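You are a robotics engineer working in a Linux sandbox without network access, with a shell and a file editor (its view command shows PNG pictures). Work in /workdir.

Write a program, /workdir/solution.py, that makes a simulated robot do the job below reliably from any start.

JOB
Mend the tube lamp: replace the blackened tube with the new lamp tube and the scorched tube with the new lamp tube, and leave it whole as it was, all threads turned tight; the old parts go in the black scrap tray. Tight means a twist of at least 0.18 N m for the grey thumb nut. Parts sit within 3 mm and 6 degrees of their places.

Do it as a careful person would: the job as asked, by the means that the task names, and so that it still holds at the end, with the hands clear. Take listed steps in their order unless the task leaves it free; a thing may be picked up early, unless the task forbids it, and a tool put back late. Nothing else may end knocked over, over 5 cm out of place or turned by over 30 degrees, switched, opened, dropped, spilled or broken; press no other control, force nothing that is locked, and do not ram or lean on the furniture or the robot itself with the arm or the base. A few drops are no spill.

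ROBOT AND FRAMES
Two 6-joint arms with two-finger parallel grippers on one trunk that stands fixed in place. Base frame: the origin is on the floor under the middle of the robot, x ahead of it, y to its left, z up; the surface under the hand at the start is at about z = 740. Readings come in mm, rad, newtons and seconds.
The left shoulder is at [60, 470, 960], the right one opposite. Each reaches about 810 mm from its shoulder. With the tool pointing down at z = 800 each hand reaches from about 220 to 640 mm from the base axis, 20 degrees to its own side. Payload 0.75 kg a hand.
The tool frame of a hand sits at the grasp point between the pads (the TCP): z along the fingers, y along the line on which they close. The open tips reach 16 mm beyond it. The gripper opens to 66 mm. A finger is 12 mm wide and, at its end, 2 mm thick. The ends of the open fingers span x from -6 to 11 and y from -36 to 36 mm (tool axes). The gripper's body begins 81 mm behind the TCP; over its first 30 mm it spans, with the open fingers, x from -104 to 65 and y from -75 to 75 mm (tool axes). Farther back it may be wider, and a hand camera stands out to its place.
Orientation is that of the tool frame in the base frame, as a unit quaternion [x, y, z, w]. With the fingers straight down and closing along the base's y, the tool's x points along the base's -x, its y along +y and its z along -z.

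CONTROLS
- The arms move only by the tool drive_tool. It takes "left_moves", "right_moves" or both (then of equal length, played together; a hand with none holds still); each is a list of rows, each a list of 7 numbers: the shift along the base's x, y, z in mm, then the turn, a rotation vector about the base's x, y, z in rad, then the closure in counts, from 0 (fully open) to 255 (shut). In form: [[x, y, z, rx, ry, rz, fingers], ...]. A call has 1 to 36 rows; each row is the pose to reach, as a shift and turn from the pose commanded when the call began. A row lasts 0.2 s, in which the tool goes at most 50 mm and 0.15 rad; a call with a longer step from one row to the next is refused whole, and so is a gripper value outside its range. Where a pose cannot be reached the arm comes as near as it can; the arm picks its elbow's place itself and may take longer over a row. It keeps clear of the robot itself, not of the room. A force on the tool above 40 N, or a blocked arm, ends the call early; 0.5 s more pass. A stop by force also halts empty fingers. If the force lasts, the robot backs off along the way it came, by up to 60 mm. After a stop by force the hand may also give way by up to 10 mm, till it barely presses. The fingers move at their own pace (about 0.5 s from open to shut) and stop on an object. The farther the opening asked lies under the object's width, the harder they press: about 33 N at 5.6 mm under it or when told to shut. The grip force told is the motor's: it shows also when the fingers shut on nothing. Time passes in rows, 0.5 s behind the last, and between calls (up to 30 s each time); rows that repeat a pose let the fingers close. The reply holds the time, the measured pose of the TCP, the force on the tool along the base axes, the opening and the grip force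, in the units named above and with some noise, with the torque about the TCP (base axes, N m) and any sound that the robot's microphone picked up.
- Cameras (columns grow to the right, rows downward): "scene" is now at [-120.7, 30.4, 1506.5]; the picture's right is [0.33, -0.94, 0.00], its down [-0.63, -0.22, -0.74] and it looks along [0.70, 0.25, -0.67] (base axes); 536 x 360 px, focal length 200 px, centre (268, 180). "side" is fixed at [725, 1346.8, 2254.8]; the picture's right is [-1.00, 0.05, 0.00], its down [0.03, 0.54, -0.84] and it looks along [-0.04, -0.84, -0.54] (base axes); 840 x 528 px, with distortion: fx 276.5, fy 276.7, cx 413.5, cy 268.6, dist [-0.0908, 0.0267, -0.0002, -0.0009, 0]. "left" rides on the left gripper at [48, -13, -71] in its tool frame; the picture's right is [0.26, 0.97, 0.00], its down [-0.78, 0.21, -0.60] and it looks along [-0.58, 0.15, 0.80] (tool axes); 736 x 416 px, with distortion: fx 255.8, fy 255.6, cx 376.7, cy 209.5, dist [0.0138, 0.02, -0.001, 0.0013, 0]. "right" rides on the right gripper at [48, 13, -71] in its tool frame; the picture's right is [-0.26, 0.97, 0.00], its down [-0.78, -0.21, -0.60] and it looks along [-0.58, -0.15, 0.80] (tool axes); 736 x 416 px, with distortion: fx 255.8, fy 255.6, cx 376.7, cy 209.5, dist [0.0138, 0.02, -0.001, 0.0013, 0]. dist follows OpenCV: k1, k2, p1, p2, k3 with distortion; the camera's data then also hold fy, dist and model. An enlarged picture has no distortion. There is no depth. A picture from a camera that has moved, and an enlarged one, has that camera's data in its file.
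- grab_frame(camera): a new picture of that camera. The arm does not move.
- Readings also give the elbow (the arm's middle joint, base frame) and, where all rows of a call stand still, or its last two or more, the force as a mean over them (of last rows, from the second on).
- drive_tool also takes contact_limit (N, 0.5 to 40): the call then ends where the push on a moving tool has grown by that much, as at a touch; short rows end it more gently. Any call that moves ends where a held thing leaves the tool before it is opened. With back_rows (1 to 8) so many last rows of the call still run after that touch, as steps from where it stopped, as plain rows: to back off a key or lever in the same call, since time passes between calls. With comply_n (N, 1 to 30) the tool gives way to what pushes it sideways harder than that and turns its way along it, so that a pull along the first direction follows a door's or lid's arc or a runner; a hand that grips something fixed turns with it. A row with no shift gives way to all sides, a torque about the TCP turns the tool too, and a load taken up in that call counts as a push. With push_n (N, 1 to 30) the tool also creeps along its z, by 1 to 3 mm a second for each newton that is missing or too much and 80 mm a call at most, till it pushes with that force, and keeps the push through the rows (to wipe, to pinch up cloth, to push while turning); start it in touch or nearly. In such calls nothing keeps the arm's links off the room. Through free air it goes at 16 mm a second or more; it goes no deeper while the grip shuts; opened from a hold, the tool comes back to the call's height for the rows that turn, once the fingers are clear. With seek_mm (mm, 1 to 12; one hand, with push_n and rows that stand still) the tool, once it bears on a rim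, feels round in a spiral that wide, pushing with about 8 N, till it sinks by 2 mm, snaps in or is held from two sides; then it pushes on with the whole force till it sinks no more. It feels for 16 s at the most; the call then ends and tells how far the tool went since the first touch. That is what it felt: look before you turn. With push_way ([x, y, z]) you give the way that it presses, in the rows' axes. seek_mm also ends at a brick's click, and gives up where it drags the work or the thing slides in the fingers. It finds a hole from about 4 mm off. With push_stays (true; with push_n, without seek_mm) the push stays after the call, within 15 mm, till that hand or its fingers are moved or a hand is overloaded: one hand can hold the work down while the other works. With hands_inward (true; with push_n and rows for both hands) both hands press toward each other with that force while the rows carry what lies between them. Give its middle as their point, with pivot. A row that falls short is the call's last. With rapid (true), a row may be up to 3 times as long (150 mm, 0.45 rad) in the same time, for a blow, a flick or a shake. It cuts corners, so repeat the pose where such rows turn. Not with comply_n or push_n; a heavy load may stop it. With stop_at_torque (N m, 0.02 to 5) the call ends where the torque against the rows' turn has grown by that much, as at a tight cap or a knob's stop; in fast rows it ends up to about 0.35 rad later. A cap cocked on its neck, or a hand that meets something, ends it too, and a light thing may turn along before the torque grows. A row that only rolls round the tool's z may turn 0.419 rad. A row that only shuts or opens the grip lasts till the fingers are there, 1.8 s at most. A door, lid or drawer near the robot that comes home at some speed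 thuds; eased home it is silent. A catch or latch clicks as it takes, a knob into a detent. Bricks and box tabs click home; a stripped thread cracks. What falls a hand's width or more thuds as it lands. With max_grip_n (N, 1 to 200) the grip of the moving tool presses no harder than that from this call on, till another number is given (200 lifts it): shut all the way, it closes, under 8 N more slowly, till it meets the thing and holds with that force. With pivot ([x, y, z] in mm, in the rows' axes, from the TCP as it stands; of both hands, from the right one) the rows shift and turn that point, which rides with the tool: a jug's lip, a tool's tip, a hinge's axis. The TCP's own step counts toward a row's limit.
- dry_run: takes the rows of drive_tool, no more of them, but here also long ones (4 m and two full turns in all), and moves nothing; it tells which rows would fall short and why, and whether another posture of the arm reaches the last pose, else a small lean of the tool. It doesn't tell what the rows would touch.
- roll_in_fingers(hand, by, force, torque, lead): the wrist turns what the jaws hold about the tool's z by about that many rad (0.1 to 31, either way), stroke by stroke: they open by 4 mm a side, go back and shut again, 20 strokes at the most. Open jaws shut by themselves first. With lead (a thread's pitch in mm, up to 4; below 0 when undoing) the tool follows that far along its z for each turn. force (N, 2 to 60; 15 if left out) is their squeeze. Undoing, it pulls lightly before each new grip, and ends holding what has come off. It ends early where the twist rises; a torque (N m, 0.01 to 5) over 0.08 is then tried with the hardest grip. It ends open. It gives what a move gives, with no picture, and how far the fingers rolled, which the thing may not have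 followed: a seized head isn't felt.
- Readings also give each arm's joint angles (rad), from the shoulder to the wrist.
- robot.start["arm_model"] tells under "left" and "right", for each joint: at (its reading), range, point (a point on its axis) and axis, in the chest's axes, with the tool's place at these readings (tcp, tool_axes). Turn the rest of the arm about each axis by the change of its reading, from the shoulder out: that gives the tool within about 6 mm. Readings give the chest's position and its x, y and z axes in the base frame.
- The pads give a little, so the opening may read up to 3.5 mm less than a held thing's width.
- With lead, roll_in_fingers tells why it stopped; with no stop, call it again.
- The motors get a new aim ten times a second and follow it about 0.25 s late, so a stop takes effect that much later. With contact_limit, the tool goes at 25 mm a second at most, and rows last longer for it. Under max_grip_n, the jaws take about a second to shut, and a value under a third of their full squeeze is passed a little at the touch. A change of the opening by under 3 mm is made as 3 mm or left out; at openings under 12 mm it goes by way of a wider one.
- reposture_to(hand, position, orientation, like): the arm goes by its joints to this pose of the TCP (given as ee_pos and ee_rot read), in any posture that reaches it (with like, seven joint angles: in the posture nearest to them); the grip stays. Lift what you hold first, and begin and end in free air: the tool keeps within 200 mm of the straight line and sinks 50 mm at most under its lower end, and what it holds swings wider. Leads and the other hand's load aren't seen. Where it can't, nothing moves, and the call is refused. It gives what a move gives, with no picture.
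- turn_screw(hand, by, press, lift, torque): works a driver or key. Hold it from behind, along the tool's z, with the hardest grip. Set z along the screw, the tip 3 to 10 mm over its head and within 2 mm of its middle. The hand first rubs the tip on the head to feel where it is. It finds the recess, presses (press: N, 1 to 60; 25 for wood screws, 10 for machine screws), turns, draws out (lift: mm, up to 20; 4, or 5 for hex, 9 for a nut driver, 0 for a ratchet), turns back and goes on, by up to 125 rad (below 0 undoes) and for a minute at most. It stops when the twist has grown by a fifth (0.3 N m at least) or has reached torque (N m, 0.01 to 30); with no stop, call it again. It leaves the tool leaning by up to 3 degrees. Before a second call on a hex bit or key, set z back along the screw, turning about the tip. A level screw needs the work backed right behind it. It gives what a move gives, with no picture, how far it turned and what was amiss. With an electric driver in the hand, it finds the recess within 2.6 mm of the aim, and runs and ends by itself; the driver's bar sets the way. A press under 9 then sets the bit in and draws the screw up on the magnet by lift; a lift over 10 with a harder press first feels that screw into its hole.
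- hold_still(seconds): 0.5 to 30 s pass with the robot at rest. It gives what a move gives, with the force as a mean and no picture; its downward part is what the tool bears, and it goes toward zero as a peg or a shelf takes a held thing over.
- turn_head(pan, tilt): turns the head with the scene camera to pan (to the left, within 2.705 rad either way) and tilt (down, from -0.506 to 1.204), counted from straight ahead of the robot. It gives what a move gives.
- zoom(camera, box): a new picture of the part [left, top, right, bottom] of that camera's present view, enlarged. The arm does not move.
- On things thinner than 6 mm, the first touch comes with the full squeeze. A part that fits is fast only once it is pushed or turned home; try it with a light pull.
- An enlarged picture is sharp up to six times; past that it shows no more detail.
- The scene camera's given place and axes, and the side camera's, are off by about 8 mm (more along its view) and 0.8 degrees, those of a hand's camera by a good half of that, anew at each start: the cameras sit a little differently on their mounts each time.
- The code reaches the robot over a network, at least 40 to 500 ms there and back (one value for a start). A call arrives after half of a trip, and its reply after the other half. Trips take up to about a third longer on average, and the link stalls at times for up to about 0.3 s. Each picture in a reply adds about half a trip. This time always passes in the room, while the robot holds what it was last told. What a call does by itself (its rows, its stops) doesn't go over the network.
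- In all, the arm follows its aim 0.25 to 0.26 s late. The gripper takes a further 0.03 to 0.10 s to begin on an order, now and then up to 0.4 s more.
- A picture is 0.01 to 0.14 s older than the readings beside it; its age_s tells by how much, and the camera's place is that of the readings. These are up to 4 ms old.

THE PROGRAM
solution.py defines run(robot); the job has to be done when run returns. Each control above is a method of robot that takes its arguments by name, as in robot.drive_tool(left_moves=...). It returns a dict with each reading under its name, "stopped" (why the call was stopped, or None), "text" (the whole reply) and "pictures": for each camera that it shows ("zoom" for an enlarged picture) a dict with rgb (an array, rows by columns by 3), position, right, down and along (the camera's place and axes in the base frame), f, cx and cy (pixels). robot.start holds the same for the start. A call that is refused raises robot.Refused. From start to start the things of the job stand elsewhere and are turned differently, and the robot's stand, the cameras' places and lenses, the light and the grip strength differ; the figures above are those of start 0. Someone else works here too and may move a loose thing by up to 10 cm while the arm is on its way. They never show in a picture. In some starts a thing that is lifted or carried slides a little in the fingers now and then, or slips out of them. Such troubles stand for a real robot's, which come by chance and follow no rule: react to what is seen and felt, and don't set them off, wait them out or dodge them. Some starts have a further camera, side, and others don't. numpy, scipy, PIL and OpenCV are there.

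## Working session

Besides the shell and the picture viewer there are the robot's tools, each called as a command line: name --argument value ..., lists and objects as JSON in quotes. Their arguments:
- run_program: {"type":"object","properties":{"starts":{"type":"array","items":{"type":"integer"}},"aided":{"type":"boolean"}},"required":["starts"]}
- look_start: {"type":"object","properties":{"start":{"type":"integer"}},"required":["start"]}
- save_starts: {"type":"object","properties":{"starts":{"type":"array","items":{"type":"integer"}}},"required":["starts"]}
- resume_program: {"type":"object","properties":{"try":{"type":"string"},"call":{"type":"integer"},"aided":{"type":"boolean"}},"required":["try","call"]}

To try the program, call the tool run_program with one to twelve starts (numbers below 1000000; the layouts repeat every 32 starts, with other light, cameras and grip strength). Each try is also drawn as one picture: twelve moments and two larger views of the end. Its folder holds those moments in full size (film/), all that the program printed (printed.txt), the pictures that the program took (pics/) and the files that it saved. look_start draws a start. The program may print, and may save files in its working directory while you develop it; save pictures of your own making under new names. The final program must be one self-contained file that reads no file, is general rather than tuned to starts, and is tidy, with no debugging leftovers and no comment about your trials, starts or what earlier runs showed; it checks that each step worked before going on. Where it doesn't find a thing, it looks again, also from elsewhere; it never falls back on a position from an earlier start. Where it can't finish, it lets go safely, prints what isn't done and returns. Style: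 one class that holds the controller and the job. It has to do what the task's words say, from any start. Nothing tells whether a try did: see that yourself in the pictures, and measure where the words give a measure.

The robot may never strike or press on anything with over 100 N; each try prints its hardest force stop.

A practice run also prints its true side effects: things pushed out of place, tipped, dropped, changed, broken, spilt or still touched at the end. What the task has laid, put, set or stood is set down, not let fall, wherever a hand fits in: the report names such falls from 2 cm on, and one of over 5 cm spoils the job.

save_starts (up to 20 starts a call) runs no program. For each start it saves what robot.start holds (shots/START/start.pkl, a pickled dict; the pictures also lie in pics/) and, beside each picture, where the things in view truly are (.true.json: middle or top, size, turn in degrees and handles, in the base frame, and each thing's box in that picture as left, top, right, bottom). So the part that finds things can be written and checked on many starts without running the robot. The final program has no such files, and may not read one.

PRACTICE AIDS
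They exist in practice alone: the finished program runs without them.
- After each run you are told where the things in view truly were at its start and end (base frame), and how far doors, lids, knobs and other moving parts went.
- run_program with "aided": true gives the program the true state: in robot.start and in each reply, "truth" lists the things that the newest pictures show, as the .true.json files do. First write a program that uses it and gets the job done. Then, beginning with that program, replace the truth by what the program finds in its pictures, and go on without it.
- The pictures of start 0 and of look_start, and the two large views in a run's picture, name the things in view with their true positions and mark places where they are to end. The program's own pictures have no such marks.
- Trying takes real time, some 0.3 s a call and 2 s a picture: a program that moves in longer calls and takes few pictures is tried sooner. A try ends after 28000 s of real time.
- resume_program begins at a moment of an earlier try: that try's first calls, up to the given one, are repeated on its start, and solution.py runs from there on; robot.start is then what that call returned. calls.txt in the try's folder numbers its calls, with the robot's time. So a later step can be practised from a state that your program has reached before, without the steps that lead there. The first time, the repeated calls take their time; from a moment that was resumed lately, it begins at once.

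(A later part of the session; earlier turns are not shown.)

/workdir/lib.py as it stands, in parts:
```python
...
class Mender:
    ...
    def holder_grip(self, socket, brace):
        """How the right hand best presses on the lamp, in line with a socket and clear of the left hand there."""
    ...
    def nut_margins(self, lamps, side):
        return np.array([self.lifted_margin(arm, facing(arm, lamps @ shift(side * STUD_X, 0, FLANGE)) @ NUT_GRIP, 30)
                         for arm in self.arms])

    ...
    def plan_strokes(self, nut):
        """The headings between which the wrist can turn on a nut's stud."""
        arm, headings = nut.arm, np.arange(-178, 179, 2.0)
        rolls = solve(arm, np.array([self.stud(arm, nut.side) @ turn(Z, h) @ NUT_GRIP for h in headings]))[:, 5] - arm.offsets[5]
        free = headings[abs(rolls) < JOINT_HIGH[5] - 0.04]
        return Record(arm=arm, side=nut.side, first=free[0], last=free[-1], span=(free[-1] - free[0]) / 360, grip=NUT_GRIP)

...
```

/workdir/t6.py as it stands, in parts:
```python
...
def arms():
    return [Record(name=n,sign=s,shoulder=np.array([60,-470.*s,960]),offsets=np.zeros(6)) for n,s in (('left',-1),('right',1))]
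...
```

```bash
cd /workdir && sed -n 1,290p src/g_job.py
```

```text
    # ---- the lamp as a whole

    def drag_lamp(self, goal):
        """Slide the closed lamp over the table by its handle, which takes most of its weight."""
        lamp = self.lamp
        arm, grip = self.choose_grip(self.hood, resting(lamp), goal)
        self.close_in(arm, lamp, grip, 40)
        self.hood.pose = lamp.pose
        self.grasp(arm, self.hood)
        target = shift(z=lamp.pose[2, 3] - goal[2, 3]) @ goal @ inverse(arm.held)
        try:
            self.move(arm, shift(z=4) @ self.tool(arm), speed=15, free=False, force=7 * Z)
            self.show(arm, "unloaded", lamp.pose @ inverse(arm.held))  #D
            extra = np.zeros(6)
            for _ in range(3):
                aim = shift(*extra[:2], 4) @ about(target[:3, 3], rotation(extra[5] * Z)) @ target
                self.move(arm, aim, speed=35, spin=0.15, free=False, force=7 * Z)
                rest = difference(target, self.tool(arm))
                self.show(arm, f"dragged {np.degrees(rest[5]):.1f}", target)  #D
                if norm(rest[:2]) < 5 and abs(rest[5]) < 0.04:
                    break
                extra += np.clip(0.7 * rest, -np.array([10, 10, 0, 0, 0, 0.03]), [10, 10, 0, 0, 0, 0.03])
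            self.move(arm, shift(z=target[2, 3] - 1 - self.tool(arm)[2, 3]) @ self.tool(arm), speed=15, free=False)
        finally:
            lamp.pose = self.tool(arm) @ arm.held
        self.let_go(arm, 26)
        self.move(arm, shift(z=60) @ self.tool(arm), speed=60)
        if not self.fix(arm, lamp, 40, (10, 10, 2.5, 0.5, 0.5, 6)):
            self.find(arm, lamp)
        self.park(arm)

    def arrange_bench(self):
        """Bring the lamp to where the arms can work on it, if it isn't there."""
        self.hood = make_thing("hood", hood_model(), HOOD_BOX, self.lamp.pose, width=17.5, squeeze=200, mounted=True, floors=(0, -88.5),
                               slip=(5, 0.7, 3, 1.5, 3, 1), grips=[pinch([0, 0, 119], h, lean) for h in (0, 180) for lean in LEANS])
        self.home = self.lamp.pose
        for stay in (50, 150, 250, 1e4):
            plan = self.plan_bench(stay)
            print("plan", None if plan.lamp is None else difference(plan.lamp, resting(self.lamp)), plan.hood[:2, 3], plan.gap, plan.spare)  #D
            if plan.lamp is None:
                break
            self.attempt(self.drag_lamp, plan.lamp)
        self.hood_place = plan.hood

    def put_lamp_home(self):
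        for _ in range(3):
            off = difference(self.home @ shift(y=33), resting(self.lamp) @ shift(y=33))
            if norm(off[:2]) < 20 and abs(off[5]) < 0.14:
                break
            self.attempt(self.drag_lamp, self.home)

    def hold_lamp(self, socket, brace):
        """Press the lamp onto the table with the right hand, and brace it by so many N toward its rear."""
        arm, lamp = self.right, self.lamp
        self.hover(arm, lamp, inverse(lamp.pose) @ self.aimed(arm, apply(lamp.pose, [70, 50, 95]), 230), 44)
        grip = self.holder_grip(socket, brace)
        if grip is None:
            return self.park(arm)
        self.travel(arm, shift(z=45) @ lamp.pose @ grip)
        self.fix(arm, lamp, 12, (3, 3, 2, 0.4, 0.4, 1))
        self.grip(arm, 0, 200)
        self.move(arm, shift(z=8) @ lamp.pose @ grip, speed=50)
        self.settle(arm, shift(z=8) @ lamp.pose @ grip, 1.2, 2)
        self.move(arm, shift(z=-3) @ lamp.pose @ grip, speed=20, free=False)
        self.press(arm, -23 * Z)
        self.press(arm, -23 * Z + brace * lamp.pose[:3, 1])
        self.show(arm, "holding", lamp.pose @ shift(*grip[:3, 3]))  #D
        if norm(difference(self.tool(arm), lamp.pose @ grip)[:3]) > 14:
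            raise InterruptedError("the right hand slid off the lamp")

    def release_lamp(self):
        """Take the left hand out of the way, and then the right one off the lamp."""
        self.park(self.left)
        self.relax(self.right)
        self.move(self.right, shift(z=30) @ self.tool(self.right), speed=60)

    # ---- nuts

    def stud(self, arm, side):
        return facing(arm, self.lamp.pose @ shift(side * STUD_X, 0, FLANGE))

    def plan_strokes(self, nut):
        """The headings between which the wrist can turn on a nut's stud."""
        arm, headings = nut.arm, np.arange(-178, 179, 2.0)
        rolls = solve(arm, np.array([self.stud(arm, nut.side) @ turn(Z, h) @ NUT_GRIP for h in headings]))[:, 5] - arm.offsets[5]
        free = headings[abs(rolls) < JOINT_HIGH[5] - 0.04]
        return Record(arm=arm, side=nut.side, first=free[0], last=free[-1], span=(free[-1] - free[0]) / 360, grip=NUT_GRIP)

    def on_stud(self, plan, heading, height):
        return self.stud(plan.arm, plan.side) @ shift(z=height) @ turn(Z, heading) @ plan.grip

    def stroke(self, plan, start, end, height, rise=0.0):
        """Joint angles that carry the fingers round the stud."""
        count = int(abs(end - start) / 22) + 3
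        shares = np.cumsum(np.minimum(np.minimum(np.arange(1, count + 1), np.arange(count, 0, -1)), 2.5))
        return [solve(plan.arm, self.on_stud(plan, start + s * (end - start), height + s * rise)) - plan.arm.offsets
                for s in shares / shares[-1]]

    def nut_comes_off(self, plan, heading, height):
        """Pull on the nut; if it holds, the lamp's side comes up with it."""
        arm = plan.arm
        self.move(arm, self.on_stud(plan, heading, height + 8), speed=30, free=False)
        view = self.look(arm)
        fit = locate(view, self.lamp.shape, resting(self.lamp), (4, 4, 5, 1.5, 2, 1.5), 15)
        gap = (view.tool @ inverse(plan.grip))[2, 3] - apply(fit.pose, [plan.side * STUD_X, 0, FLANGE])[2] - height
        short = self.on_stud(plan, heading, height + 8)[2, 3] - view.tool[2, 3]
        self.show(arm, f"pulled: gap {gap:.1f} short {short:.1f} share {fit.share:.2f} {fit.support:.0f} {fit.spread[2]:.1f}", self.stud(arm, plan.side))  #D
        return gap > 4.5 if fit.share > 0.7 and fit.spread[2] < 1.5 else short < 1.5

    def undo_nut(self, nut):
        """Turn a nut off its stud; it ends in the fingers."""
        plan = self.plan_strokes(nut)
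        arm, lamp = plan.arm, self.lamp
        self.close_in(arm, lamp, inverse(lamp.pose) @ self.on_stud(plan, 0, nut.height + 1), 44)
        self.play(arm, self.stroke(plan, 0, plan.first, nut.height + 1), rapid=True)
        while nut.height < 11:
            self.fix(arm, lamp, 12, (2, 2, 1, 0.3, 0.3, 1))
            self.settle(arm, self.on_stud(plan, plan.first, nut.height), 1.2)
            self.play(arm, 0.0, self.stroke(plan, plan.first, plan.last, nut.height, plan.span), rapid=True, max_grip_n=25)
            self.show(arm, f"undone {nut.height + plan.span:.2f}", self.stud(arm, nut.side))  #D
            if abs(self.width(arm) - nut.width) > 3.5:
                raise InterruptedError("the fingers missed the nut")
            nut.height += plan.span
            if nut.height > 4 and self.nut_comes_off(plan, plan.last, nut.height):
                arm.thing, arm.held, nut.mounted = nut, inverse(NUT_GRIP), False
                self.move(arm, self.on_stud(plan, plan.last, 30), speed=40)
                return self.play(arm, self.stroke(plan, plan.last, 0, 30), rapid=True)
            self.play(arm, self.on_stud(plan, plan.last, nut.height), 44.0,
                      self.stroke(plan, plan.last, plan.first, nut.height), rapid=True)
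        raise RuntimeError("a nut doesn't come off")

    def take_nut(self, nut):
        arm = nut.arm
        if not arm.thing:
            nut.pose = facing(arm, nut.pose)
            self.pick(arm, nut, NUT_GRIP)
        arm.held = shift(*arm.held[:3, 3]) @ turn(Y, 180)

    def remove_nut(self, nut):
        if nut.mounted:
            self.undo_nut(nut)
        self.take_nut(nut)
        self.put_down(nut.arm, self.nut_place(nut.arm))
        self.loose.append(nut)
        self.park(nut.arm)

    def find_stud(self, plan, nudges):
        """Set the nut down here and there on the stud's end; tell whether it has sunk over it."""
        arm = plan.arm
        for nudge in nudges:
            self.settle(arm, shift(*nudge) @ self.on_stud(plan, plan.last, 14.5), 0.5, 3)
            self.show(arm, "over stud", self.on_stud(plan, plan.last, 0))  #D
            self.move(arm, shift(*nudge) @ self.on_stud(plan, plan.last, 4.5), speed=12, free=False)
            self.show(arm, "on stud", self.on_stud(plan, plan.last, 0))  #D
            if self.tool(arm)[2, 3] < self.on_stud(plan, plan.last, 8.8)[2, 3]:
                return True
        return False

    def start_nut(self, nut):
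        """Set a nut on its stud and turn it until it holds."""
        plan = self.plan_strokes(nut)
        arm, lamp = plan.arm, self.lamp
        self.take_nut(nut)
        self.hover(arm, lamp, inverse(lamp.pose) @ self.on_stud(plan, 0, 45))
        for radius, count in ((1.3, 6), (2.4, 10), (1.3, 6)):
            self.move(arm, self.on_stud(plan, 0, 18), speed=50)
            self.fix_held(arm)
            self.fix(arm, lamp, 12, (3, 3, 2, 0.4, 0.4, 1))
            plan.grip = shift(*-(NUT_GRIP @ arm.held)[:3, 3]) @ NUT_GRIP
            self.play(arm, self.stroke(plan, 0, plan.last, 17), rapid=True)
            heading = plan.last
            if self.find_stud(plan, [0 * X, *ring(0, radius, count)["points"]]):
                self.play(arm, self.stroke(plan, plan.last, plan.first, 4, -plan.span), rapid=True)
                self.show(arm, "started", self.on_stud(plan, plan.first, 0))  #D
                heading = plan.first
                if not self.nut_comes_off(plan, heading, 5.5):
                    self.move(arm, self.on_stud(plan, heading, 5.5), speed=30, free=False)
                    nut.mounted, nut.height = True, 5.5
                    self.loose = [thing for thing in self.loose if thing is not nut]
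                    return self.leave_nut(arm)
            self.move(arm, self.on_stud(plan, heading, 18), speed=30)
        raise InterruptedError("the nut doesn't take the thread")

    def leave_nut(self, arm):
        self.let_go(arm, 20)
        self.move(arm, shift(z=45) @ self.tool(arm), speed=60, free=False)

    def run_nut_down(self, nut):
        """Turn a nut down its stud with a light grip, which slips before the thread can suffer."""
        plan = self.plan_strokes(nut)
        arm, lamp, heading = plan.arm, self.lamp, 0
        self.close_in(arm, lamp, inverse(lamp.pose) @ self.on_stud(plan, 0, nut.height + 1), 44)
        for _ in range(int(nut.height / plan.span) + 2):
            self.play(arm, 44.0, self.stroke(plan, heading, plan.last, nut.height + 1), rapid=True)
            self.fix(arm, lamp, 12, (2, 2, 1, 0.3, 0.3, 1))
            self.settle(arm, self.on_stud(plan, plan.last, nut.height), 1.2)
            if abs(self.grip(arm, 0, 12) - nut.width) > 3.5:
                raise InterruptedError("the fingers missed the nut")
            top, nut.height, heading = nut.height, max(nut.height - plan.span, 0), plan.first
            try:
                self.play(arm, self.stroke(plan, plan.last, plan.first, top, nut.height - top), rapid=True)
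            except InterruptedError:
                break
            self.show(arm, f"done up {top - plan.span:.2f} twist {self.twist(arm):.2f}", self.stud(arm, nut.side))  #D
            if self.twist(arm) > 0.11:
                break
        self.leave_nut(arm)

    def tighten_nut(self, nut):
        """Turn a nut on in small steps with the full grip; tell whether it has got tight."""
        plan = self.plan_strokes(nut)
        arm, lamp, heading = plan.arm, self.lamp, 10.0
        self.close_in(arm, lamp, inverse(lamp.pose) @ self.on_stud(plan, 15, 0.5), 44)
        self.move(arm, self.on_stud(plan, heading, 0.5))
        idle, twist = max(self.twist(arm), 0), 0
        if abs(self.grip(arm, 0, 200) - nut.width) > 3.5:
            raise InterruptedError("the fingers missed the nut")
        while twist < TIGHT and heading > -25:
            heading -= 1.4 if twist < 0.08 else 0.5
            self.move(arm, self.on_stud(plan, heading, 0.5), free=False)
            twist = self.twist(arm) - idle
            self.show(arm, f"tighten {heading:.1f} twist {twist:.2f} idle {idle:.2f}", self.stud(arm, nut.side))  #D
        self.leave_nut(arm)
        return twist >= TIGHT

    def refit_nut(self, nut):
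        if not nut.mounted:
            self.start_nut(nut)
        for _ in range(4):
            self.run_nut_down(nut)
            if self.tighten_nut(nut):
                return self.park(nut.arm)
        raise InterruptedError("the nut doesn't get tight")

    # ---- hood and reflector

    def remove_plate(self, plate, place, shape_without):
        arm = self.holder_of(plate)
        if not arm:
            arm, grip = self.choose_grip(plate, self.lamp.pose if plate.mounted else plate.pose, place)
            if plate.mounted:
                self.close_in(arm, self.lamp, grip, plate.width + 22)
                plate.pose = self.lamp.pose
                self.grasp(arm, plate)
                plate.mounted, self.lamp.shape = False, shape_without
                self.move(arm, shift(z=24) @ self.tool(arm), shift(z=60) @ self.tool(arm), speed=25, free=False)
                self.fix_held(arm)
            else:
                self.pick(arm, plate, grip)
        self.put_down(arm, place)
        self.loose.append(plate)
        self.park(arm)

    def plate_sits(self, arm, plate):
        view = self.look(arm)
        part = locate(view, plate.shape, resting(self.lamp), (4, 4, 3, 1, 1.5, 1.5), 12)
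        block(view, apply(part.pose, corners(*np.array(plate.box) + [[-1, -1, 25], [1, 1, -14]])))
        frame = locate(view, open_lamp(), resting(self.lamp), (2, 2, 1, 0.3, 0.3, 1), 12)
        off = about(-90 * Z, inverse(frame.pose) @ part.pose)[:3, 3]
        print("   sits", off, frame.spread[:3], part.spread[:3], frame.share, frame.support, part.share)  #D
        self.debug("sits", view, open_lamp(), frame, part.pose)  #D
        self.tubes("sits", "lamp reflector")  #D
        return (abs(off) < 2 + 2 * (frame.spread + part.spread)[:3]).all()

    def refit_plate(self, plate, lead_in, shape_with):
        """lead_in: the places, from the seat, by way of which the plate goes down."""
        lamp, arm = self.lamp, self.holder_of(plate)
        if not arm:
            arm, grip = self.choose_grip(plate, plate.pose, lamp.pose)
            self.hover(arm, lamp, shift(z=45) @ grip, plate.width + 22)
            self.pick(arm, plate, grip)
        self.travel(arm, lamp.pose @ shift(*lead_in[0]) @ inverse(arm.held))
        for nudge in NUDGES:
            self.fix_held(arm)
            self.fix(arm, lamp, 10, (2, 2, 0.5, 0.2, 0.2, 0.7))
            seat = shift(*lamp.pose[:3, :3] @ nudge) @ levelled(lamp.pose @ shift(z=FLANGE)) @ shift(z=-FLANGE)
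            for step in lead_in[1:]:
                self.move(arm, seat @ shift(*step) @ inverse(arm.held), speed=25, free=False)
                self.settle(arm, seat @ shift(*step) @ inverse(arm.held), 0.8, 2)
                self.show(arm, f"lead {step} {(inverse(seat) @ self.tool(arm) @ arm.held @ shift(z=FLANGE))[:3, 3] - FLANGE * Z}", seat)  #D
            self.move(arm, seat @ shift(z=-3) @ inverse(arm.held), speed=12, free=False)
            self.show(arm, f"seat {(inverse(seat) @ self.tool(arm) @ arm.held @ shift(z=FLANGE))[:3, 3] - FLANGE * Z}", seat)  #D
            if self.tool(arm)[2, 3] < (seat @ inverse(arm.held))[2, 3] + 2:
                break
            self.move(arm, seat @ shift(*lead_in[1]) @ inverse(arm.held), speed=25)
        else:
            raise InterruptedError(f"the {plate.name} doesn't go down")
        self.let_go(arm)
        self.move(arm, shift(z=60) @ self.tool(arm), speed=60)
```

```bash
cd /workdir && sed -n 291,600p src/g_job.py; cat mk.sh dev/all.py dev/devlib.py t20.py ev.sh
```

```text
        plate.level = TABLE
        if not self.plate_sits(arm, plate):
            raise InterruptedError(f"the {plate.name} doesn't sit in its place")
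        plate.mounted, lamp.shape = True, shape_with
        self.loose = [thing for thing in self.loose if thing is not plate]
        self.park(arm)

    # ---- tubes

    def make_tube(self, name, pose):
        return make_thing(name, tube_model(), TUBE_BOX, pose, width=BASE_WIDTH, squeeze=200, slip=(0.7, 4, 4, 4, 1, 1),
                          floors=(14, 80), swing=180, droop=shift())

    def spent_sockets(self):
        """The sockets of the blackened and of the scorched tube, told by the colour of the glass near the base."""
        arm, lamp, colours = self.left, self.lamp, {}
        for x in (-40, 40, 0):
            self.hover(arm, lamp, pinch([x, 30, 170], 90, 15), OPEN)
            view = self.look(arm)
            for k, socket in enumerate(SOCKETS):
                points = [[s * 7.2, y, 4] for s in SIDES for y in range(-53, -29, 3)]
                colours.setdefault(k, []).extend(sample(view, apply(lamp.pose @ socket, points)))
            if min(map(len, colours.values())) > 10:
                shades = np.array([np.percentile(colours[k], 35, axis=0) for k in range(4)])
                order = np.argsort(shades.mean(1))
                print("shades", shades.ravel())  #D
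                if shades[order[1]].mean() < 0.8 * shades[order[2]].mean():
                    self.park(arm)
                    return sorted(order[:2], key=lambda k: tint(shades[k]).sum())
        raise RuntimeError("the spent tubes can't be told from the sound ones")

    def tube_offset(self, socket):
        """Where the tube in the left hand is from its seat, after a fresh look at both."""
        arm = self.left
        arm.thing.shape = tube_model(with_plug=False)
        self.fix_held(arm)
        arm.thing.shape = tube_model()
        self.fix(arm, self.lamp, 15, (4, 4, 2, 0.5, 0.5, 1.5))
        return (inverse(self.lamp.pose @ SOCKETS[socket]) @ self.tool(arm) @ arm.held)[:3, 3]

    def at_socket(self, socket, *offset):
        return self.lamp.pose @ SOCKETS[socket] @ shift(*offset) @ inverse(self.left.held)

    def draw_out(self, tube):
        """Take the tube in the left hand from its socket out of the lamp."""
        arm, socket = self.left, tube.socket
        self.move(arm, self.at_socket(socket, 0, -18, 0), speed=15, free=False)
        self.settle(arm, self.at_socket(socket, 0, -18, 0), 1.5)
        tube.socket = None
        self.move(arm, self.at_socket(socket, 0, -18, 30), self.at_socket(socket, 0, -18, 70), speed=40)

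    def pull_tube(self, tube, socket):
        arm, lamp = self.left, self.lamp
        self.hold_lamp(socket, 4)
        self.close_in(arm, lamp, SOCKETS[socket] @ BASE_GRIP, 44)
        self.filled.discard(socket)
        lamp.shape = open_lamp(self.filled)
        tube.pose = lamp.pose @ SOCKETS[socket] @ tube.droop
        self.grasp(arm, tube)
        self.move(arm, shift(*-18 * lamp.pose[:3, 1]) @ self.tool(arm), speed=10 + 20 * self.tries, free=False, force=-4 * Z)
        offset = self.tube_offset(socket)
        self.show(arm, f"pulled {offset}", lamp.pose)  #D
        self.tubes("pulled")  #D
        if offset[1] > -4:
            raise InterruptedError(f"the {tube.name} is still in its socket")
        tube.mounted, tube.socket, tube.level = False, socket, TABLE + 21
        self.draw_out(tube)
        self.release_lamp()

    def hand_over(self, tube):
        """The right hand takes the tube by its glass, from the side away from the left hand."""
        giver, taker = self.left, self.right
        self.travel(taker, HANDOVER @ GLASS_GRIP @ shift(z=-150))
        self.grip(taker, 56)
        self.travel(giver, HANDOVER @ inverse(giver.held))
        self.fix_held(giver)
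        tube.pose = self.tool(giver) @ giver.held
        for back, reach in ((90, 70), (35, 25)):
            self.move(taker, tube.pose @ GLASS_GRIP @ shift(z=-back), speed=60)
            view = self.look(taker)
            fit = locate(view, tube.shape, tube.pose, np.array((10, 10, 10, 3, 3, 3)) * back / 90, reach)
            self.debug("offered", view, tube.shape, fit, tube.pose)  #D
            if fit.share < 0.5:
                raise InterruptedError(f"the right hand doesn't see the {tube.name}")
            tube.pose = fit.pose
        self.move(taker, tube.pose @ GLASS_GRIP, speed=30)
        self.settle(taker, tube.pose @ GLASS_GRIP, 1.2, 2)
        self.show(taker, "at glass", tube.pose @ GLASS_GRIP)  #D
        if abs(self.grip(taker, 0, 15) - GLASS_WIDTH) > 3.5:
            self.grip(taker, 56)
            self.move(taker, self.tool(taker) @ shift(z=-100), speed=60)
            raise InterruptedError(f"the right hand missed the {tube.name}")
        taker.thing, taker.held, giver.thing, tube.width = tube, inverse(self.tool(taker)) @ tube.pose, None, self.width(taker)
        self.grip(giver, 50)
        self.move(giver, self.tool(giver) @ shift(z=-70), speed=60)
        self.park(giver)

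    def retrieve_tube(self, tube):
        """Pick up an old tube that has come to lie somewhere, with the hand that reaches it better."""
        tube.width = BASE_WIDTH
        self.find(min(self.arms, key=lambda arm: norm(tube.pose[:3, 3] - arm.shoulder)), tube)
        options = [(self.right, pinch([0, -12, -7], heading, lean)) for lean in (0, 25) for heading in (90, -90)]
        arm, grip = max(options + [(self.left, BASE_GRIP)],
                        key=lambda option: min(self.lifted_margin(option[0], resting(tube) @ option[1]), 0.1))
        self.park(self.arms[arm is self.left])
        self.pick(arm, tube, grip)

    def discard_tube(self, tube, socket, lane):
        if tube.mounted:
            self.pull_tube(tube, socket)
        if not self.holder_of(tube):
            self.retrieve_tube(tube)
        if self.left.thing:
            self.hand_over(tube)
        arm, tray = self.right, self.scrap
        self.fix_held(arm)
        self.find(arm, tray)
        lies = [tray.pose @ shift(24 * lane, 0, 14) @ turn(Z, yaw) @ shift(y=63) @ turn(Y, 180 * (arm.held[2, 2] > 0))
                for yaw in (0, 180)]
        self.put_down(arm, max(lies, key=lambda lie: self.margin(arm, lie @ inverse(arm.held))), 9)
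        self.find(arm, tray)
        ends = apply(inverse(tray.pose) @ tube.pose, [[0, -140, 0], [0, 13, 0]])
        print("   in the tray", ends.ravel())  #D
        if (abs(ends) > [46, 100, 27]).any():
            raise InterruptedError(f"the {tube.name} doesn't lie in the scrap tray")
        self.park(arm)

    def push_tube_home(self, socket):
        """Push the tube, more briskly each time, till it is heard to snap in."""
        arm = self.left
        for beyond in (0, 4, 7, 10, 12, 14, 16, 18, 20):
            ahead = self.lamp.pose[:3, 1]
            if beyond:
                self.move(arm, self.at_socket(socket, 0, -8, 0), speed=10, free=False)
            force = min(10 + beyond / 5, 5500 / (waist_lever(arm, self.lamp.pose @ SOCKETS[socket]) + 1))
            self.shove(arm, self.at_socket(socket, 0, -1, 0), (beyond + 1) * ahead, force * ahead - 2 * Z)
            offset = self.tube_offset(socket)
            self.show(arm, f"push {beyond} {offset}", self.lamp.pose)  #D
            if "snap" in self.replies:
                return
        raise InterruptedError("the new tube doesn't latch")

    def tube_droops(self, socket):
        """A tube that hasn't latched creeps out of its socket and droops."""
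        view = self.look(self.left)
        seat = locate(view, self.lamp.shape, self.lamp.pose, (4, 4, 2, 0.5, 0.5, 1.5), 15).pose @ SOCKETS[socket]
        fit = max((locate(view, tube_model(with_plug=False), seat @ pose, (1, 2, 0.7, 1.5, 0.5, 1), 8) for pose in (shift(), DROOP)),
                  key=lambda fit: fit.score)
        offset = inverse(seat) @ fit.pose
        print("   seated?", offset[:3, 3], np.degrees(rotvec(offset)), round(fit.score))  #D
        return fit.score > 10 and offset[1, 3] < -2.5 and rotvec(offset)[0] > 0.035

    def enter_socket(self, tube, socket):
        arm = self.left
        self.hover(arm, self.lamp, SOCKETS[socket] @ shift(0, -18, 70) @ inverse(arm.held))
        self.move(arm, self.at_socket(socket, 0, -18, 32), speed=50)
        self.tube_offset(socket)
        self.settle(arm, self.at_socket(socket, 0, -18, 30), 1.2, 2)
        tube.socket = socket
        for x, z, _ in NUDGES:
            self.move(arm, self.at_socket(socket, x, -18, z), speed=25)
            self.tube_offset(socket)
            self.settle(arm, self.at_socket(socket, x, -16, z), 0.6)
            self.move(arm, self.at_socket(socket, x, -7, z), speed=10, free=False)
            offset = self.tube_offset(socket)
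            self.show(arm, f"entered {offset}", self.lamp.pose)  #D
            if offset[1] > -11:
                self.move(arm, self.at_socket(socket, 0, -1, 0), speed=10, free=False, force=5 * self.lamp.pose[:3, 1])
                if self.tube_offset(socket)[1] > -5:
                    return
        raise InterruptedError("the new tube doesn't enter its socket")

    def fit_tube(self, tube, socket):
        arm, lamp = self.left, self.lamp
        if not tube.mounted:
            if not arm.thing:
                self.pick(arm, tube, BASE_GRIP)
                self.move(arm, within_reach(arm, shift(z=100) @ self.tool(arm)))
            self.hold_lamp(socket, -4)
            self.replies = ""
            self.enter_socket(tube, socket)
            self.push_tube_home(socket)
            tube.mounted, tube.socket, tube.droop = True, None, DROOP
            self.loose = [thing for thing in self.loose if thing is not tube]
            self.let_go(arm, 13)
            self.move(arm, shift(z=25) @ self.tool(arm), speed=50)
            self.tubes("let go")  #D
        else:
            self.hover(arm, lamp, shift(z=25) @ SOCKETS[socket] @ BASE_GRIP, 44)
        droops = self.tube_droops(socket)
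        self.move(arm, shift(z=35) @ self.tool(arm), speed=50)
        self.release_lamp()
        if droops:
            self.pull_tube(tube, socket)
            raise InterruptedError("the new tube didn't stay in")
        self.filled.add(socket)
        lamp.shape = open_lamp(self.filled)

    # ---- the job

    def holder_of(self, thing):
        return next((arm for arm in self.arms if arm.thing is thing), None)

    def stand_back(self):
        """Take the hands off the work; they keep what they carry."""
        for arm in self.arms:
            if arm.thing and arm.thing.socket is not None:
                self.draw_out(arm.thing)
            elif not arm.thing or arm.thing.mounted:
                self.let_go(arm, 13 if self.reading[arm.name + "_finger_force"] > 3 and self.width(arm) > 4 else 0)
            self.move(arm, within_reach(arm, shift(z=max(900 - self.tool(arm)[2, 3], 5)) @ self.tool(arm)), speed=50, free=False)
            if not arm.thing or not hasattr(arm.thing, "grips"):
                self.park(arm)

    def attempt(self, step, *arguments):
        """Do a step; after a mishap, stand back and try again."""
        for count in range(6):
            self.tries = count
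            try:
                if count:
                    self.stand_back()
                return step(*arguments)
            except InterruptedError as mishap:
                print("Trying again:", mishap)
        raise RuntimeError("a step failed six times")

    def open_up(self):
        self.nuts = [make_thing("nut", nut_model(), NUT_BOX, self.lamp.pose, width=24.4, squeeze=25, slip=(2, 1, 2, 1, 1, 0.1),
                                floors=(0, FLANGE + 3), swing=0, side=side, height=0.0, mounted=True) for side in SIDES]
        self.reflector = make_thing("reflector", reflector_model(), REFLECTOR_BOX, self.lamp.pose, width=7.2, squeeze=200,
                                    slip=(5, 0.7, 3, 1.5, 3, 1), grips=[shift(z=-30) @ grip for grip in self.hood.grips], mounted=True,
                                    floors=(0, 30, -37.5, -58), tilts=(0, -5, 5), doubt=(6, 6, 3, 2.5, 1, 2))
        self.filled = set(range(4))
        for nut in self.nuts:
            nut.arm = self.arms[int((np.minimum(self.nut_margins(self.lamp.pose, nut.side), 0.2) + [0.01, 0]).argmax())]
            self.attempt(self.remove_nut, nut)
        self.checkpoint("nuts")  #D
        self.attempt(self.remove_plate, self.hood, self.hood_place, open_lamp(reflector=True))
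        self.attempt(self.remove_plate, self.reflector, resting(self.hood) @ shift(z=51), open_lamp(self.filled))

    def change_tubes(self):
        spares = [self.make_tube("new tube", self.stock.pose @ slot) for slot in SLOTS]
        self.loose += spares
        sockets = self.attempt(self.spent_sockets)
        for name, socket, spare, lane in zip(("blackened tube", "scorched tube"), sockets, spares, SIDES):
            old = self.make_tube(name, self.lamp.pose @ SOCKETS[socket])
            old.mounted = True
            self.attempt(self.discard_tube, old, socket, lane)
            self.attempt(self.fit_tube, spare, socket)
            self.checkpoint(name[:5])  #D
        for arm in self.arms:
            self.park(arm)

    def close_up(self):
        self.attempt(self.refit_plate, self.reflector, [(0, 5, 50), (0, 5, 12), (0, 0, 8)], open_lamp(reflector=True))
        self.attempt(self.refit_plate, self.hood, [(0, -2, 45), (0, -2, 25), (0, -2, 16), (0, 0, 15)], closed_lamp())
        self.checkpoint("hood")  #D
        for nut in self.nuts:
            self.attempt(self.refit_nut, nut)

    def give_up(self):
        """Lay down what the hands carry and take them clear."""
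        for step in (self.stand_back, *[partial(self.lay_aside, arm) for arm in self.arms]):
            try:
                step()
            except (RuntimeError, InterruptedError) as trouble:
                print("While letting go:", trouble)

    def lay_aside(self, arm):
        if arm.thing:
            self.put_down(arm, self.bare_place(arm))
        self.park(arm)

    def mend(self):
        steps = [(self.survey, "find the lamp"), (self.map_table, "find the trays"), (self.arrange_bench, "make room"),
                 (self.open_up, "open the lamp"), (self.change_tubes, "change the tubes"),
                 (self.close_up, "close the lamp"), (self.put_lamp_home, "put the lamp back in its place")]
        for k, (step, _) in enumerate(steps):
            try:
                step()
                self.checkpoint(step.__name__)  #D
            except (RuntimeError, InterruptedError) as trouble:
                traceback.print_exc(file=sys.stdout)  #D
                print(f"Stopped because {trouble}. Not done: {'; '.join(words for _, words in steps[k:])}.")
                return self.give_up()
        print("The lamp is mended.")
#!/bin/bash
# usage: mk.sh dev/xN.py [state.pkl] -> solution.py with dev tail
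cat src/[a-y]_*.py dev/devlib.py > lib.py; cp lib.py solution.py
if [ -n "$2" ]; then python3 -c "
import base64,zlib,sys; print('STATE=%r'%base64.b64encode(zlib.compress(open('$2','rb').read())))" >> solution.py; fi
cat $1 >> solution.py; python3 -m py_compile solution.py
def run(robot):
    develop(robot, lambda m: m.mend())

# ---- dev only
import pickle, time, sys, contextlib, traceback, base64, zlib
np.set_printoptions(precision=1, suppress=True, linewidth=190)
def draw(view, items, sc=1):
    im = cv2.resize(cv2.cvtColor(view.picture['rgb'], cv2.COLOR_RGB2BGR), None, fx=sc, fy=sc, interpolation=cv2.INTER_CUBIC)
    for shape, pose in items:
        s = project(view, shape, pose)
        if not len(s.spots): continue
        find_edges(view, s, 3); miss = abs(s.found - (s.spots * s.normal).sum(1)[:, None]); good = ((miss < 1.3) & (s.belief > 0)).any(1)
        for p, g, c in zip(s.spots, good, s.clear):
            if c: cv2.circle(im, tuple(np.int32(((p + .5) * sc - .5) * 16)), 13, (0, 170, 0) if g else (0, 0, 255), -1, cv2.LINE_AA, 4)
    return im
class Dev(Mender):
    def __init__(s, robot):
        s.truth = robot.start.get('truth'); s.ncall = 0; s.log = []; s.moves = []
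        class Tap:
            start = robot.start
            Refused = robot.Refused
            def __getattr__(t, name):
                def f(**k):
                    s.ncall += 1
                    r = getattr(robot, name)(**k)
                    if r.get('truth'): s.truth = r['truth']
                    extra = [l for l in r['text'].split('\n') if not l.startswith(('time_s', 'left_', 'right_', 'chest', 'head pan', 'picture', 'stops so far')) and 'joints allow' not in l and l.strip()]
                    if extra and name != 'grab_frame': print(f'    <{s.ncall}>', ' '.join(extra)[:200])
                    return r
                return f
        super().__init__(Tap())
    def look(s, arm, masked=True):
        v = super().look(arm, masked)
        v.n = s.ncall
        p = {k: x for k, x in v.picture.items() if k != 'rgb'}
        s.log.append(dict(n=s.ncall, arm=arm.name, q=v.q, offsets=arm.offsets.copy(), camera=arm.camera.copy(), width=v.width, picture=p, held=arm.held if arm.thing else None, lamp=s.lamp and s.lamp.pose, items=[]))
        return v
    def note(s, arm, goal, free):
        r = s.reading
        s.moves.append(dict(n=s.ncall, arm=arm.name, q=s.joints(arm), goal=goal, cmd=arm.command.copy(), way=arm.way.copy(), free=free, F=r[arm.name + '_wrist_force'], T=r[arm.name + '_torque']))
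    def debug(s, tag, view, shape, fit, before):
        d = inverse(before @ shift(*shape.centre)) @ fit.pose @ shift(*shape.centre)
        print(f'  [{view.n}] {view.arm.name[0]} {tag} share {fit.share:.2f} sup {fit.support:.0f} sc {fit.score:.0f} cov {fit.cover:.2f} sp {max(fit.spread[:2]):.1f} moved', d[:3, 3], np.degrees(rotvec(d)))
        for e in s.log:
            if e['n'] == view.n: e['items'].append((tag, inverse(view.pose) @ fit.pose))
        cv2.imwrite(f'd{view.n:04d}_{tag.replace(" ", "_")}.jpg', draw(view, [(shape, fit.pose)]))
    def show(s, arm, tag='', frame=np.eye(4)):
        r = s.reading; T = inverse(frame) @ s.tool(arm); h = arm.name
        print(f"[{s.ncall}] {h[0]} {tag} t={r['time_s']:.0f} p={T[:3,3]} F={np.array(r[h+'_wrist_force'])} Tz={r[h+'_torque'][2]} w={r[h+'_gripper_width']} f={r[h+'_finger_force']}")
    def tubes(s, tag, name='lamp tube'):
        if s.truth is None: return
        T = s.truth or []
        L = [t for t in T if t['name'] == 'tube lamp']
        print('   TRUTH', tag, L and (L[0]['centre'], L[0]['yaw']), L and [(apply(inverse(shift(*L[0]['centre']) @ turn(Z, L[0]['yaw'])), t['centre']).round().tolist(), t['yaw'], t['tilt']) for t in T if t['name'] == name])
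    def checkpoint(s, name):
        st = {k: v for k, v in s.__dict__.items() if k not in ('robot', 'reading', 'views', 'moves', 'log', 'truth', 'replies')}
        pickle.dump(st, open(f'state_{name}.pkl', 'wb')); print('CHECKPOINT', name, s.ncall, s.reading['time_s'])
    def restore(s):
        n = s.ncall; s.__dict__.update(pickle.loads(zlib.decompress(base64.b64decode(STATE)))); s.ncall += n
        for t in [s.lamp, s.hood, s.reflector, s.stock, s.scrap, *getattr(s, 'nuts', [])]:
            if t: vars(t).update({**vars(make_thing('', 0, 0, t.pose)), **vars(t)})
        if s.reflector: s.reflector.tilts, s.reflector.doubt = (0, -5, 5), (6, 6, 3, 2.5, 1, 2)
    def dump(s):
        pickle.dump(dict(views=s.log, moves=s.moves), open('log.pkl', 'wb'))
def develop(robot, *steps):
    with open('out.txt', 'w', buffering=1) as out, contextlib.redirect_stdout(out):
        m = Dev(robot)
        try:
            if 'STATE' in globals(): m.restore()
            for step in steps:
                step(m) if callable(step) else (getattr(m, step)(), m.checkpoint(step))
            print('ALL DONE')
        except Exception: traceback.print_exc(file=out)
        finally: m.dump()
from off import *
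import time, io
ims=[]
for s,d in enumerate(pickle.load(open('fakes.pkl','rb'))):
    if len(sys.argv)>1 and str(s) not in sys.argv[1:]: continue
    m=Dev.__new__(Dev); m.__dict__.update(d); t0=time.time(); start=m.lamp.pose; n=[0]
    def drag(goal): m.lamp.pose=shift(3,-3)@goal@turn(Z,2); n[0]+=1
    m.drag_lamp=drag
    buf=io.StringIO()
    with contextlib.redirect_stdout(buf): m.arrange_bench()
    t1=time.time(); last=buf.getvalue().strip().split('\n')[-1].split()[-2:]
    m.hood.pose=m.hood_place; m.loose=[m.hood]; buf=io.StringIO()
    with contextlib.redirect_stdout(buf):
        for k in (0,2,3): m.holder_grip(k)
    print(s,n[0],'%.0f,%.0f,%.0f'%(*start[:2,3],yaw_of(start)),'> %.0f,%.0f,%.0f'%(*m.lamp.pose[:2,3],yaw_of(m.lamp.pose)),'lev %.0f gap %.0f sp %.0f'%(waist_lever(m.left,m.lamp.pose),*map(float,last)),buf.getvalue().replace('\n','').replace('holder','|').replace(' ','').replace('.]',']'),'%.0f/%.0fs'%(t1-t0,time.time()-t1))
    im=np.zeros(m.from_edge.shape+(3,),np.uint8); im[m.from_edge>0]=(150,200,220); im[(m.from_clutter<0)|(m.room()<0)]=(0,0,160); im[footprint(start,LAMP_BOX)]=(220,200,255)
    im[footprint(m.lamp.pose,LAMP_BOX)]=(200,100,255); a,g=m.choose_grip(m.hood,m.lamp.pose,m.hood_place); im[footprint(m.hood_place,HOOD_BOX)]=(0,160,0) if a is m.left else (160,0,0)
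    for side in SIDES:
        a=m.plan_strokes(side).arm; m.tool=lambda arm:m.stud(arm,side); p=m.nut_place(a); m.loose.append(Record(pose=p,box=NUT_BOX)); im[footprint(p,NUT_BOX)]=(0,160,0) if a is m.left else (160,0,0)
    im=upright(im).copy(); cv2.putText(im,str(s),(5,20),0,.6,(255,255,255),2); ims.append(im)
ims+=[0*ims[0]]*(-len(ims)%4); cv2.imwrite('v/a.png',np.vstack([np.hstack(ims[i:i+4]) for i in range(0,len(ims),4)]))
#!/bin/bash
# key events of runs
for r in "$@"; do echo "== $r"; grep -E "Trying|Stopped|While|Error|stopped in|heard|mended|seated\?|holder|^plan" $r/out.txt | sed -E 's/; the commanded pose.*//; s/\(the readings.*stop\)//; s/ +/ /g' | cut -c1-${W:-150}; done
```

```bash
cd /workdir && python3 - <<'E'
s=open('t20.py').read()
s=s.replace("m.__dict__.update(d); t0","m.__dict__.update(d); m.tries=0; t0")
s=s.replace("for k in (0,2,3): m.holder_grip(k)","for k in (0,2): m.holder_grip(k,-4)")
s=s.replace("a=m.plan_strokes(side).arm;","a=m.arms[int((np.minimum(m.nut_margins(m.lamp.pose, side), 0.2) + [0.01, 0]).argmax())];")
open('t20.py','w').write(s)
E
./mk.sh dev/all.py && time ./py t20.py 2>&1 | tail -40
```

```text
0 0 417,84,-110 > 417,84,-110 lev 244 gap 29 sp 11 |0[35.118](20,40,0)37.00.33|2[116.137](20,40,-90)35.00.16 2/0s
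1 1 383,66,-88 > 396,93,-106 lev 270 gap 29 sp 12 |0[35.118](20,40,0)36.00.37|2[116.137](20,40,-90)32.00.21 6/0s
2 1 349,171,-94 > 352,168,-102 lev 236 gap 21 sp 9 |0[35.118](20,40,0)38.00.16|2[116.137](20,40,-90)37.00.25 8/0s
3 1 373,-78,-96 > 386,29,-114 lev 271 gap 29 sp 11 |0[-1.115](40,40,150)30.00.4|2[78.127](40,50,90)29.00.44 5/0s
4 1 386,36,-89 > 429,103,-107 lev 245 gap 30 sp 13 |0[35.118](20,40,0)35.00.25|2[116.137](20,40,-90)30.00.26 4/0s
5 1 416,99,-72 > 419,56,-110 lev 269 gap 25 sp 11 |0[-2.129](40,40,150)32.00.14|2[116.137](20,40,-90)31.00.18 9/0s
6 1 384,55,-92 > 397,62,-110 lev 270 gap 29 sp 21 |0[-1.129](40,40,150)33.00.23|2[116.137](20,40,-90)35.00.16 5/0s
7 1 431,-78,-89 > 384,19,-117 lev 259 gap 32 sp 8 |0[-1.114](40,40,150)31.00.45|2[79.127](40,50,90)31.00.46 5/0s
8 1 354,-14,-88 > 377,63,-116 lev 223 gap 29 sp 20 |0[-1.114](40,40,150)32.00.35|2[79.113](40,50,90)30.00.51 6/0s
9 1 491,285,-104 > 414,122,-102 lev 269 gap 29 sp 10 |0[36.119](20,40,0)33.00.15|2[111.132](40,40,0)30.00.31 4/0s
10 1 408,87,-94 > 421,84,-112 lev 223 gap 26 sp 13 |0[35.132](20,30,0)30.00.22|2[116.137](20,40,-90)37.00.19 7/0s
11 0 443,143,-142 > 443,143,-142 lev 103 gap 21 sp 20 |0[-1.114](20,40,150)34.00.26|2[80.128](20,50,90)33.00.09 2/0s
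12 1 421,66,-102 > 424,63,-110 lev 260 gap 32 sp 14 |0[35.118](20,40,0)36.00.29|2[116.137](20,40,-90)31.00.14 4/0s
13 1 385,26,-79 > 388,33,-127 lev 155 gap 29 sp 18 |0[4.128](40,40,90)34.00.47|2[76.137](20,50,-90)33.00.1 15/0s
14 1 460,146,-86 > 423,123,-104 lev 247 gap 30 sp 10 |0[36.118](20,40,0)35.00.13|2[76.137](40,50,-90)34.00.09 4/0s
15 0 404,119,-107 > 404,119,-107 lev 237 gap 20 sp 12 |0[35.118](20,40,0)37.00.27|2[116.137](20,40,-90)35.00.25 2/0s
16 1 403,131,-125 > 416,158,-123 lev 70 gap 30 sp 6 |0[35.118](0,40,0)35.00.3|2[80.128](40,50,90)33.00.34 4/0s
17 1 458,146,-77 > 421,93,-115 lev 193 gap 30 sp 13 |0[36.133](0,40,0)33.00.24|2[79.113](40,50,90)30.00.43 13/0s
18 4 402,223,-106 > 374,61,-118 lev 214 gap 41 sp 20 |0[-1.114](40,40,150)33.00.38|2[79.127](40,50,90)34.00.44 32/0s
19 0 433,104,-118 > 433,104,-118 lev 145 gap 32 sp 1 |0[40.123](0,30,-90)30.00.31|2[79.127](40,50,90)34.00.39 2/0s
20 1 404,365,-83 > 327,162,-91 lev 303 gap 30 sp 12 |0[36.119](20,40,0)31.00.14|2[115.137](40,30,-90)32.00.23 3/0s
21 1 376,123,-97 > 369,100,-105 lev 276 gap 28 sp 21 |0[-1.129](40,40,150)33.00.07|2[116.137](20,40,-90)35.00.19 8/0s
22 1 433,188,-65 > 446,85,-103 lev 288 gap 30 sp 11 |0[36.119](20,40,0)31.00.2|2[115.137](40,30,-90)32.00.28 10/0s
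23 1 452,207,-137 > 445,74,-135 lev 10 gap 25 sp 19 |0[-1.129](20,40,150)35.00.33|2[79.127](20,50,90)31.00.12 16/0s
24 1 392,79,-80 > 395,76,-108 lev 268 gap 20 sp 25 |0[-2.129](40,40,150)33.00.14|2[116.137](20,40,-90)34.00.2 9/0s
25 1 388,167,-77 > 391,154,-105 lev 222 gap 29 sp 10 |0[35.118](20,40,0)38.00.11|2[116.137](20,40,-90)37.00.28 3/0s
26 1 434,64,-67 > 437,61,-115 lev 208 gap 35 sp 11 |0[-1.115](40,40,150)30.00.15|2[78.127](40,50,90)30.00.45 5/0s
27 1 445,117,-48 > 428,84,-116 lev 186 gap 21 sp 17 |0[36.133](0,40,0)34.00.22|2[79.113](40,50,90)30.00.44 9/0s
28 1 435,83,-35 > 358,120,-103 lev 275 gap 29 sp 8 |0[35.118](20,40,0)37.00.36|2[116.137](20,40,-90)34.00.22 8/0s
29 1 445,138,-56 > 418,145,-114 lev 149 gap 10 sp 10 |0[36.133](0,40,0)35.00.2|2[77.137](20,50,-90)29.00.15 13/0s
30 1 456,45,-42 > 419,82,-110 lev 241 gap 29 sp 12 |0[35.118](20,40,0)37.00.34|2[116.137](20,40,-90)36.00.17 5/0s
31 1 400,26,-98 > 403,33,-116 lev 245 gap 29 sp 9 |0[-1.114](40,40,150)30.00.37|2[78.127](40,50,90)30.00.49 4/0s
real	4m2.882s
user	3m46.527s
sys	0m16.385s
```

```bash
cd /workdir && sed -e 's/with contextlib.redirect_stdout(buf): m.arrange_bench()/m.arrange_bench(); raise SystemExit/' t20.py > t25.py && ./py t25.py 18 2>&1 | tail
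```

```text
plan [ -30.  -140.     0.     0.     0.    -0.2] [ 620. -270.] 30.984498977661133 19.545655885134572
plan [-10. -10.   0.   0.   0.   0.] [ 630. -270.] 40.9844970703125 20.0
plan [ 0.   0.   0.   0.   0.  -0.2] [ 630. -270.] 40.9844970703125 15.0
plan [0. 0. 0. 0. 0. 0.] [ 630. -270.] 40.9844970703125 20.0
```

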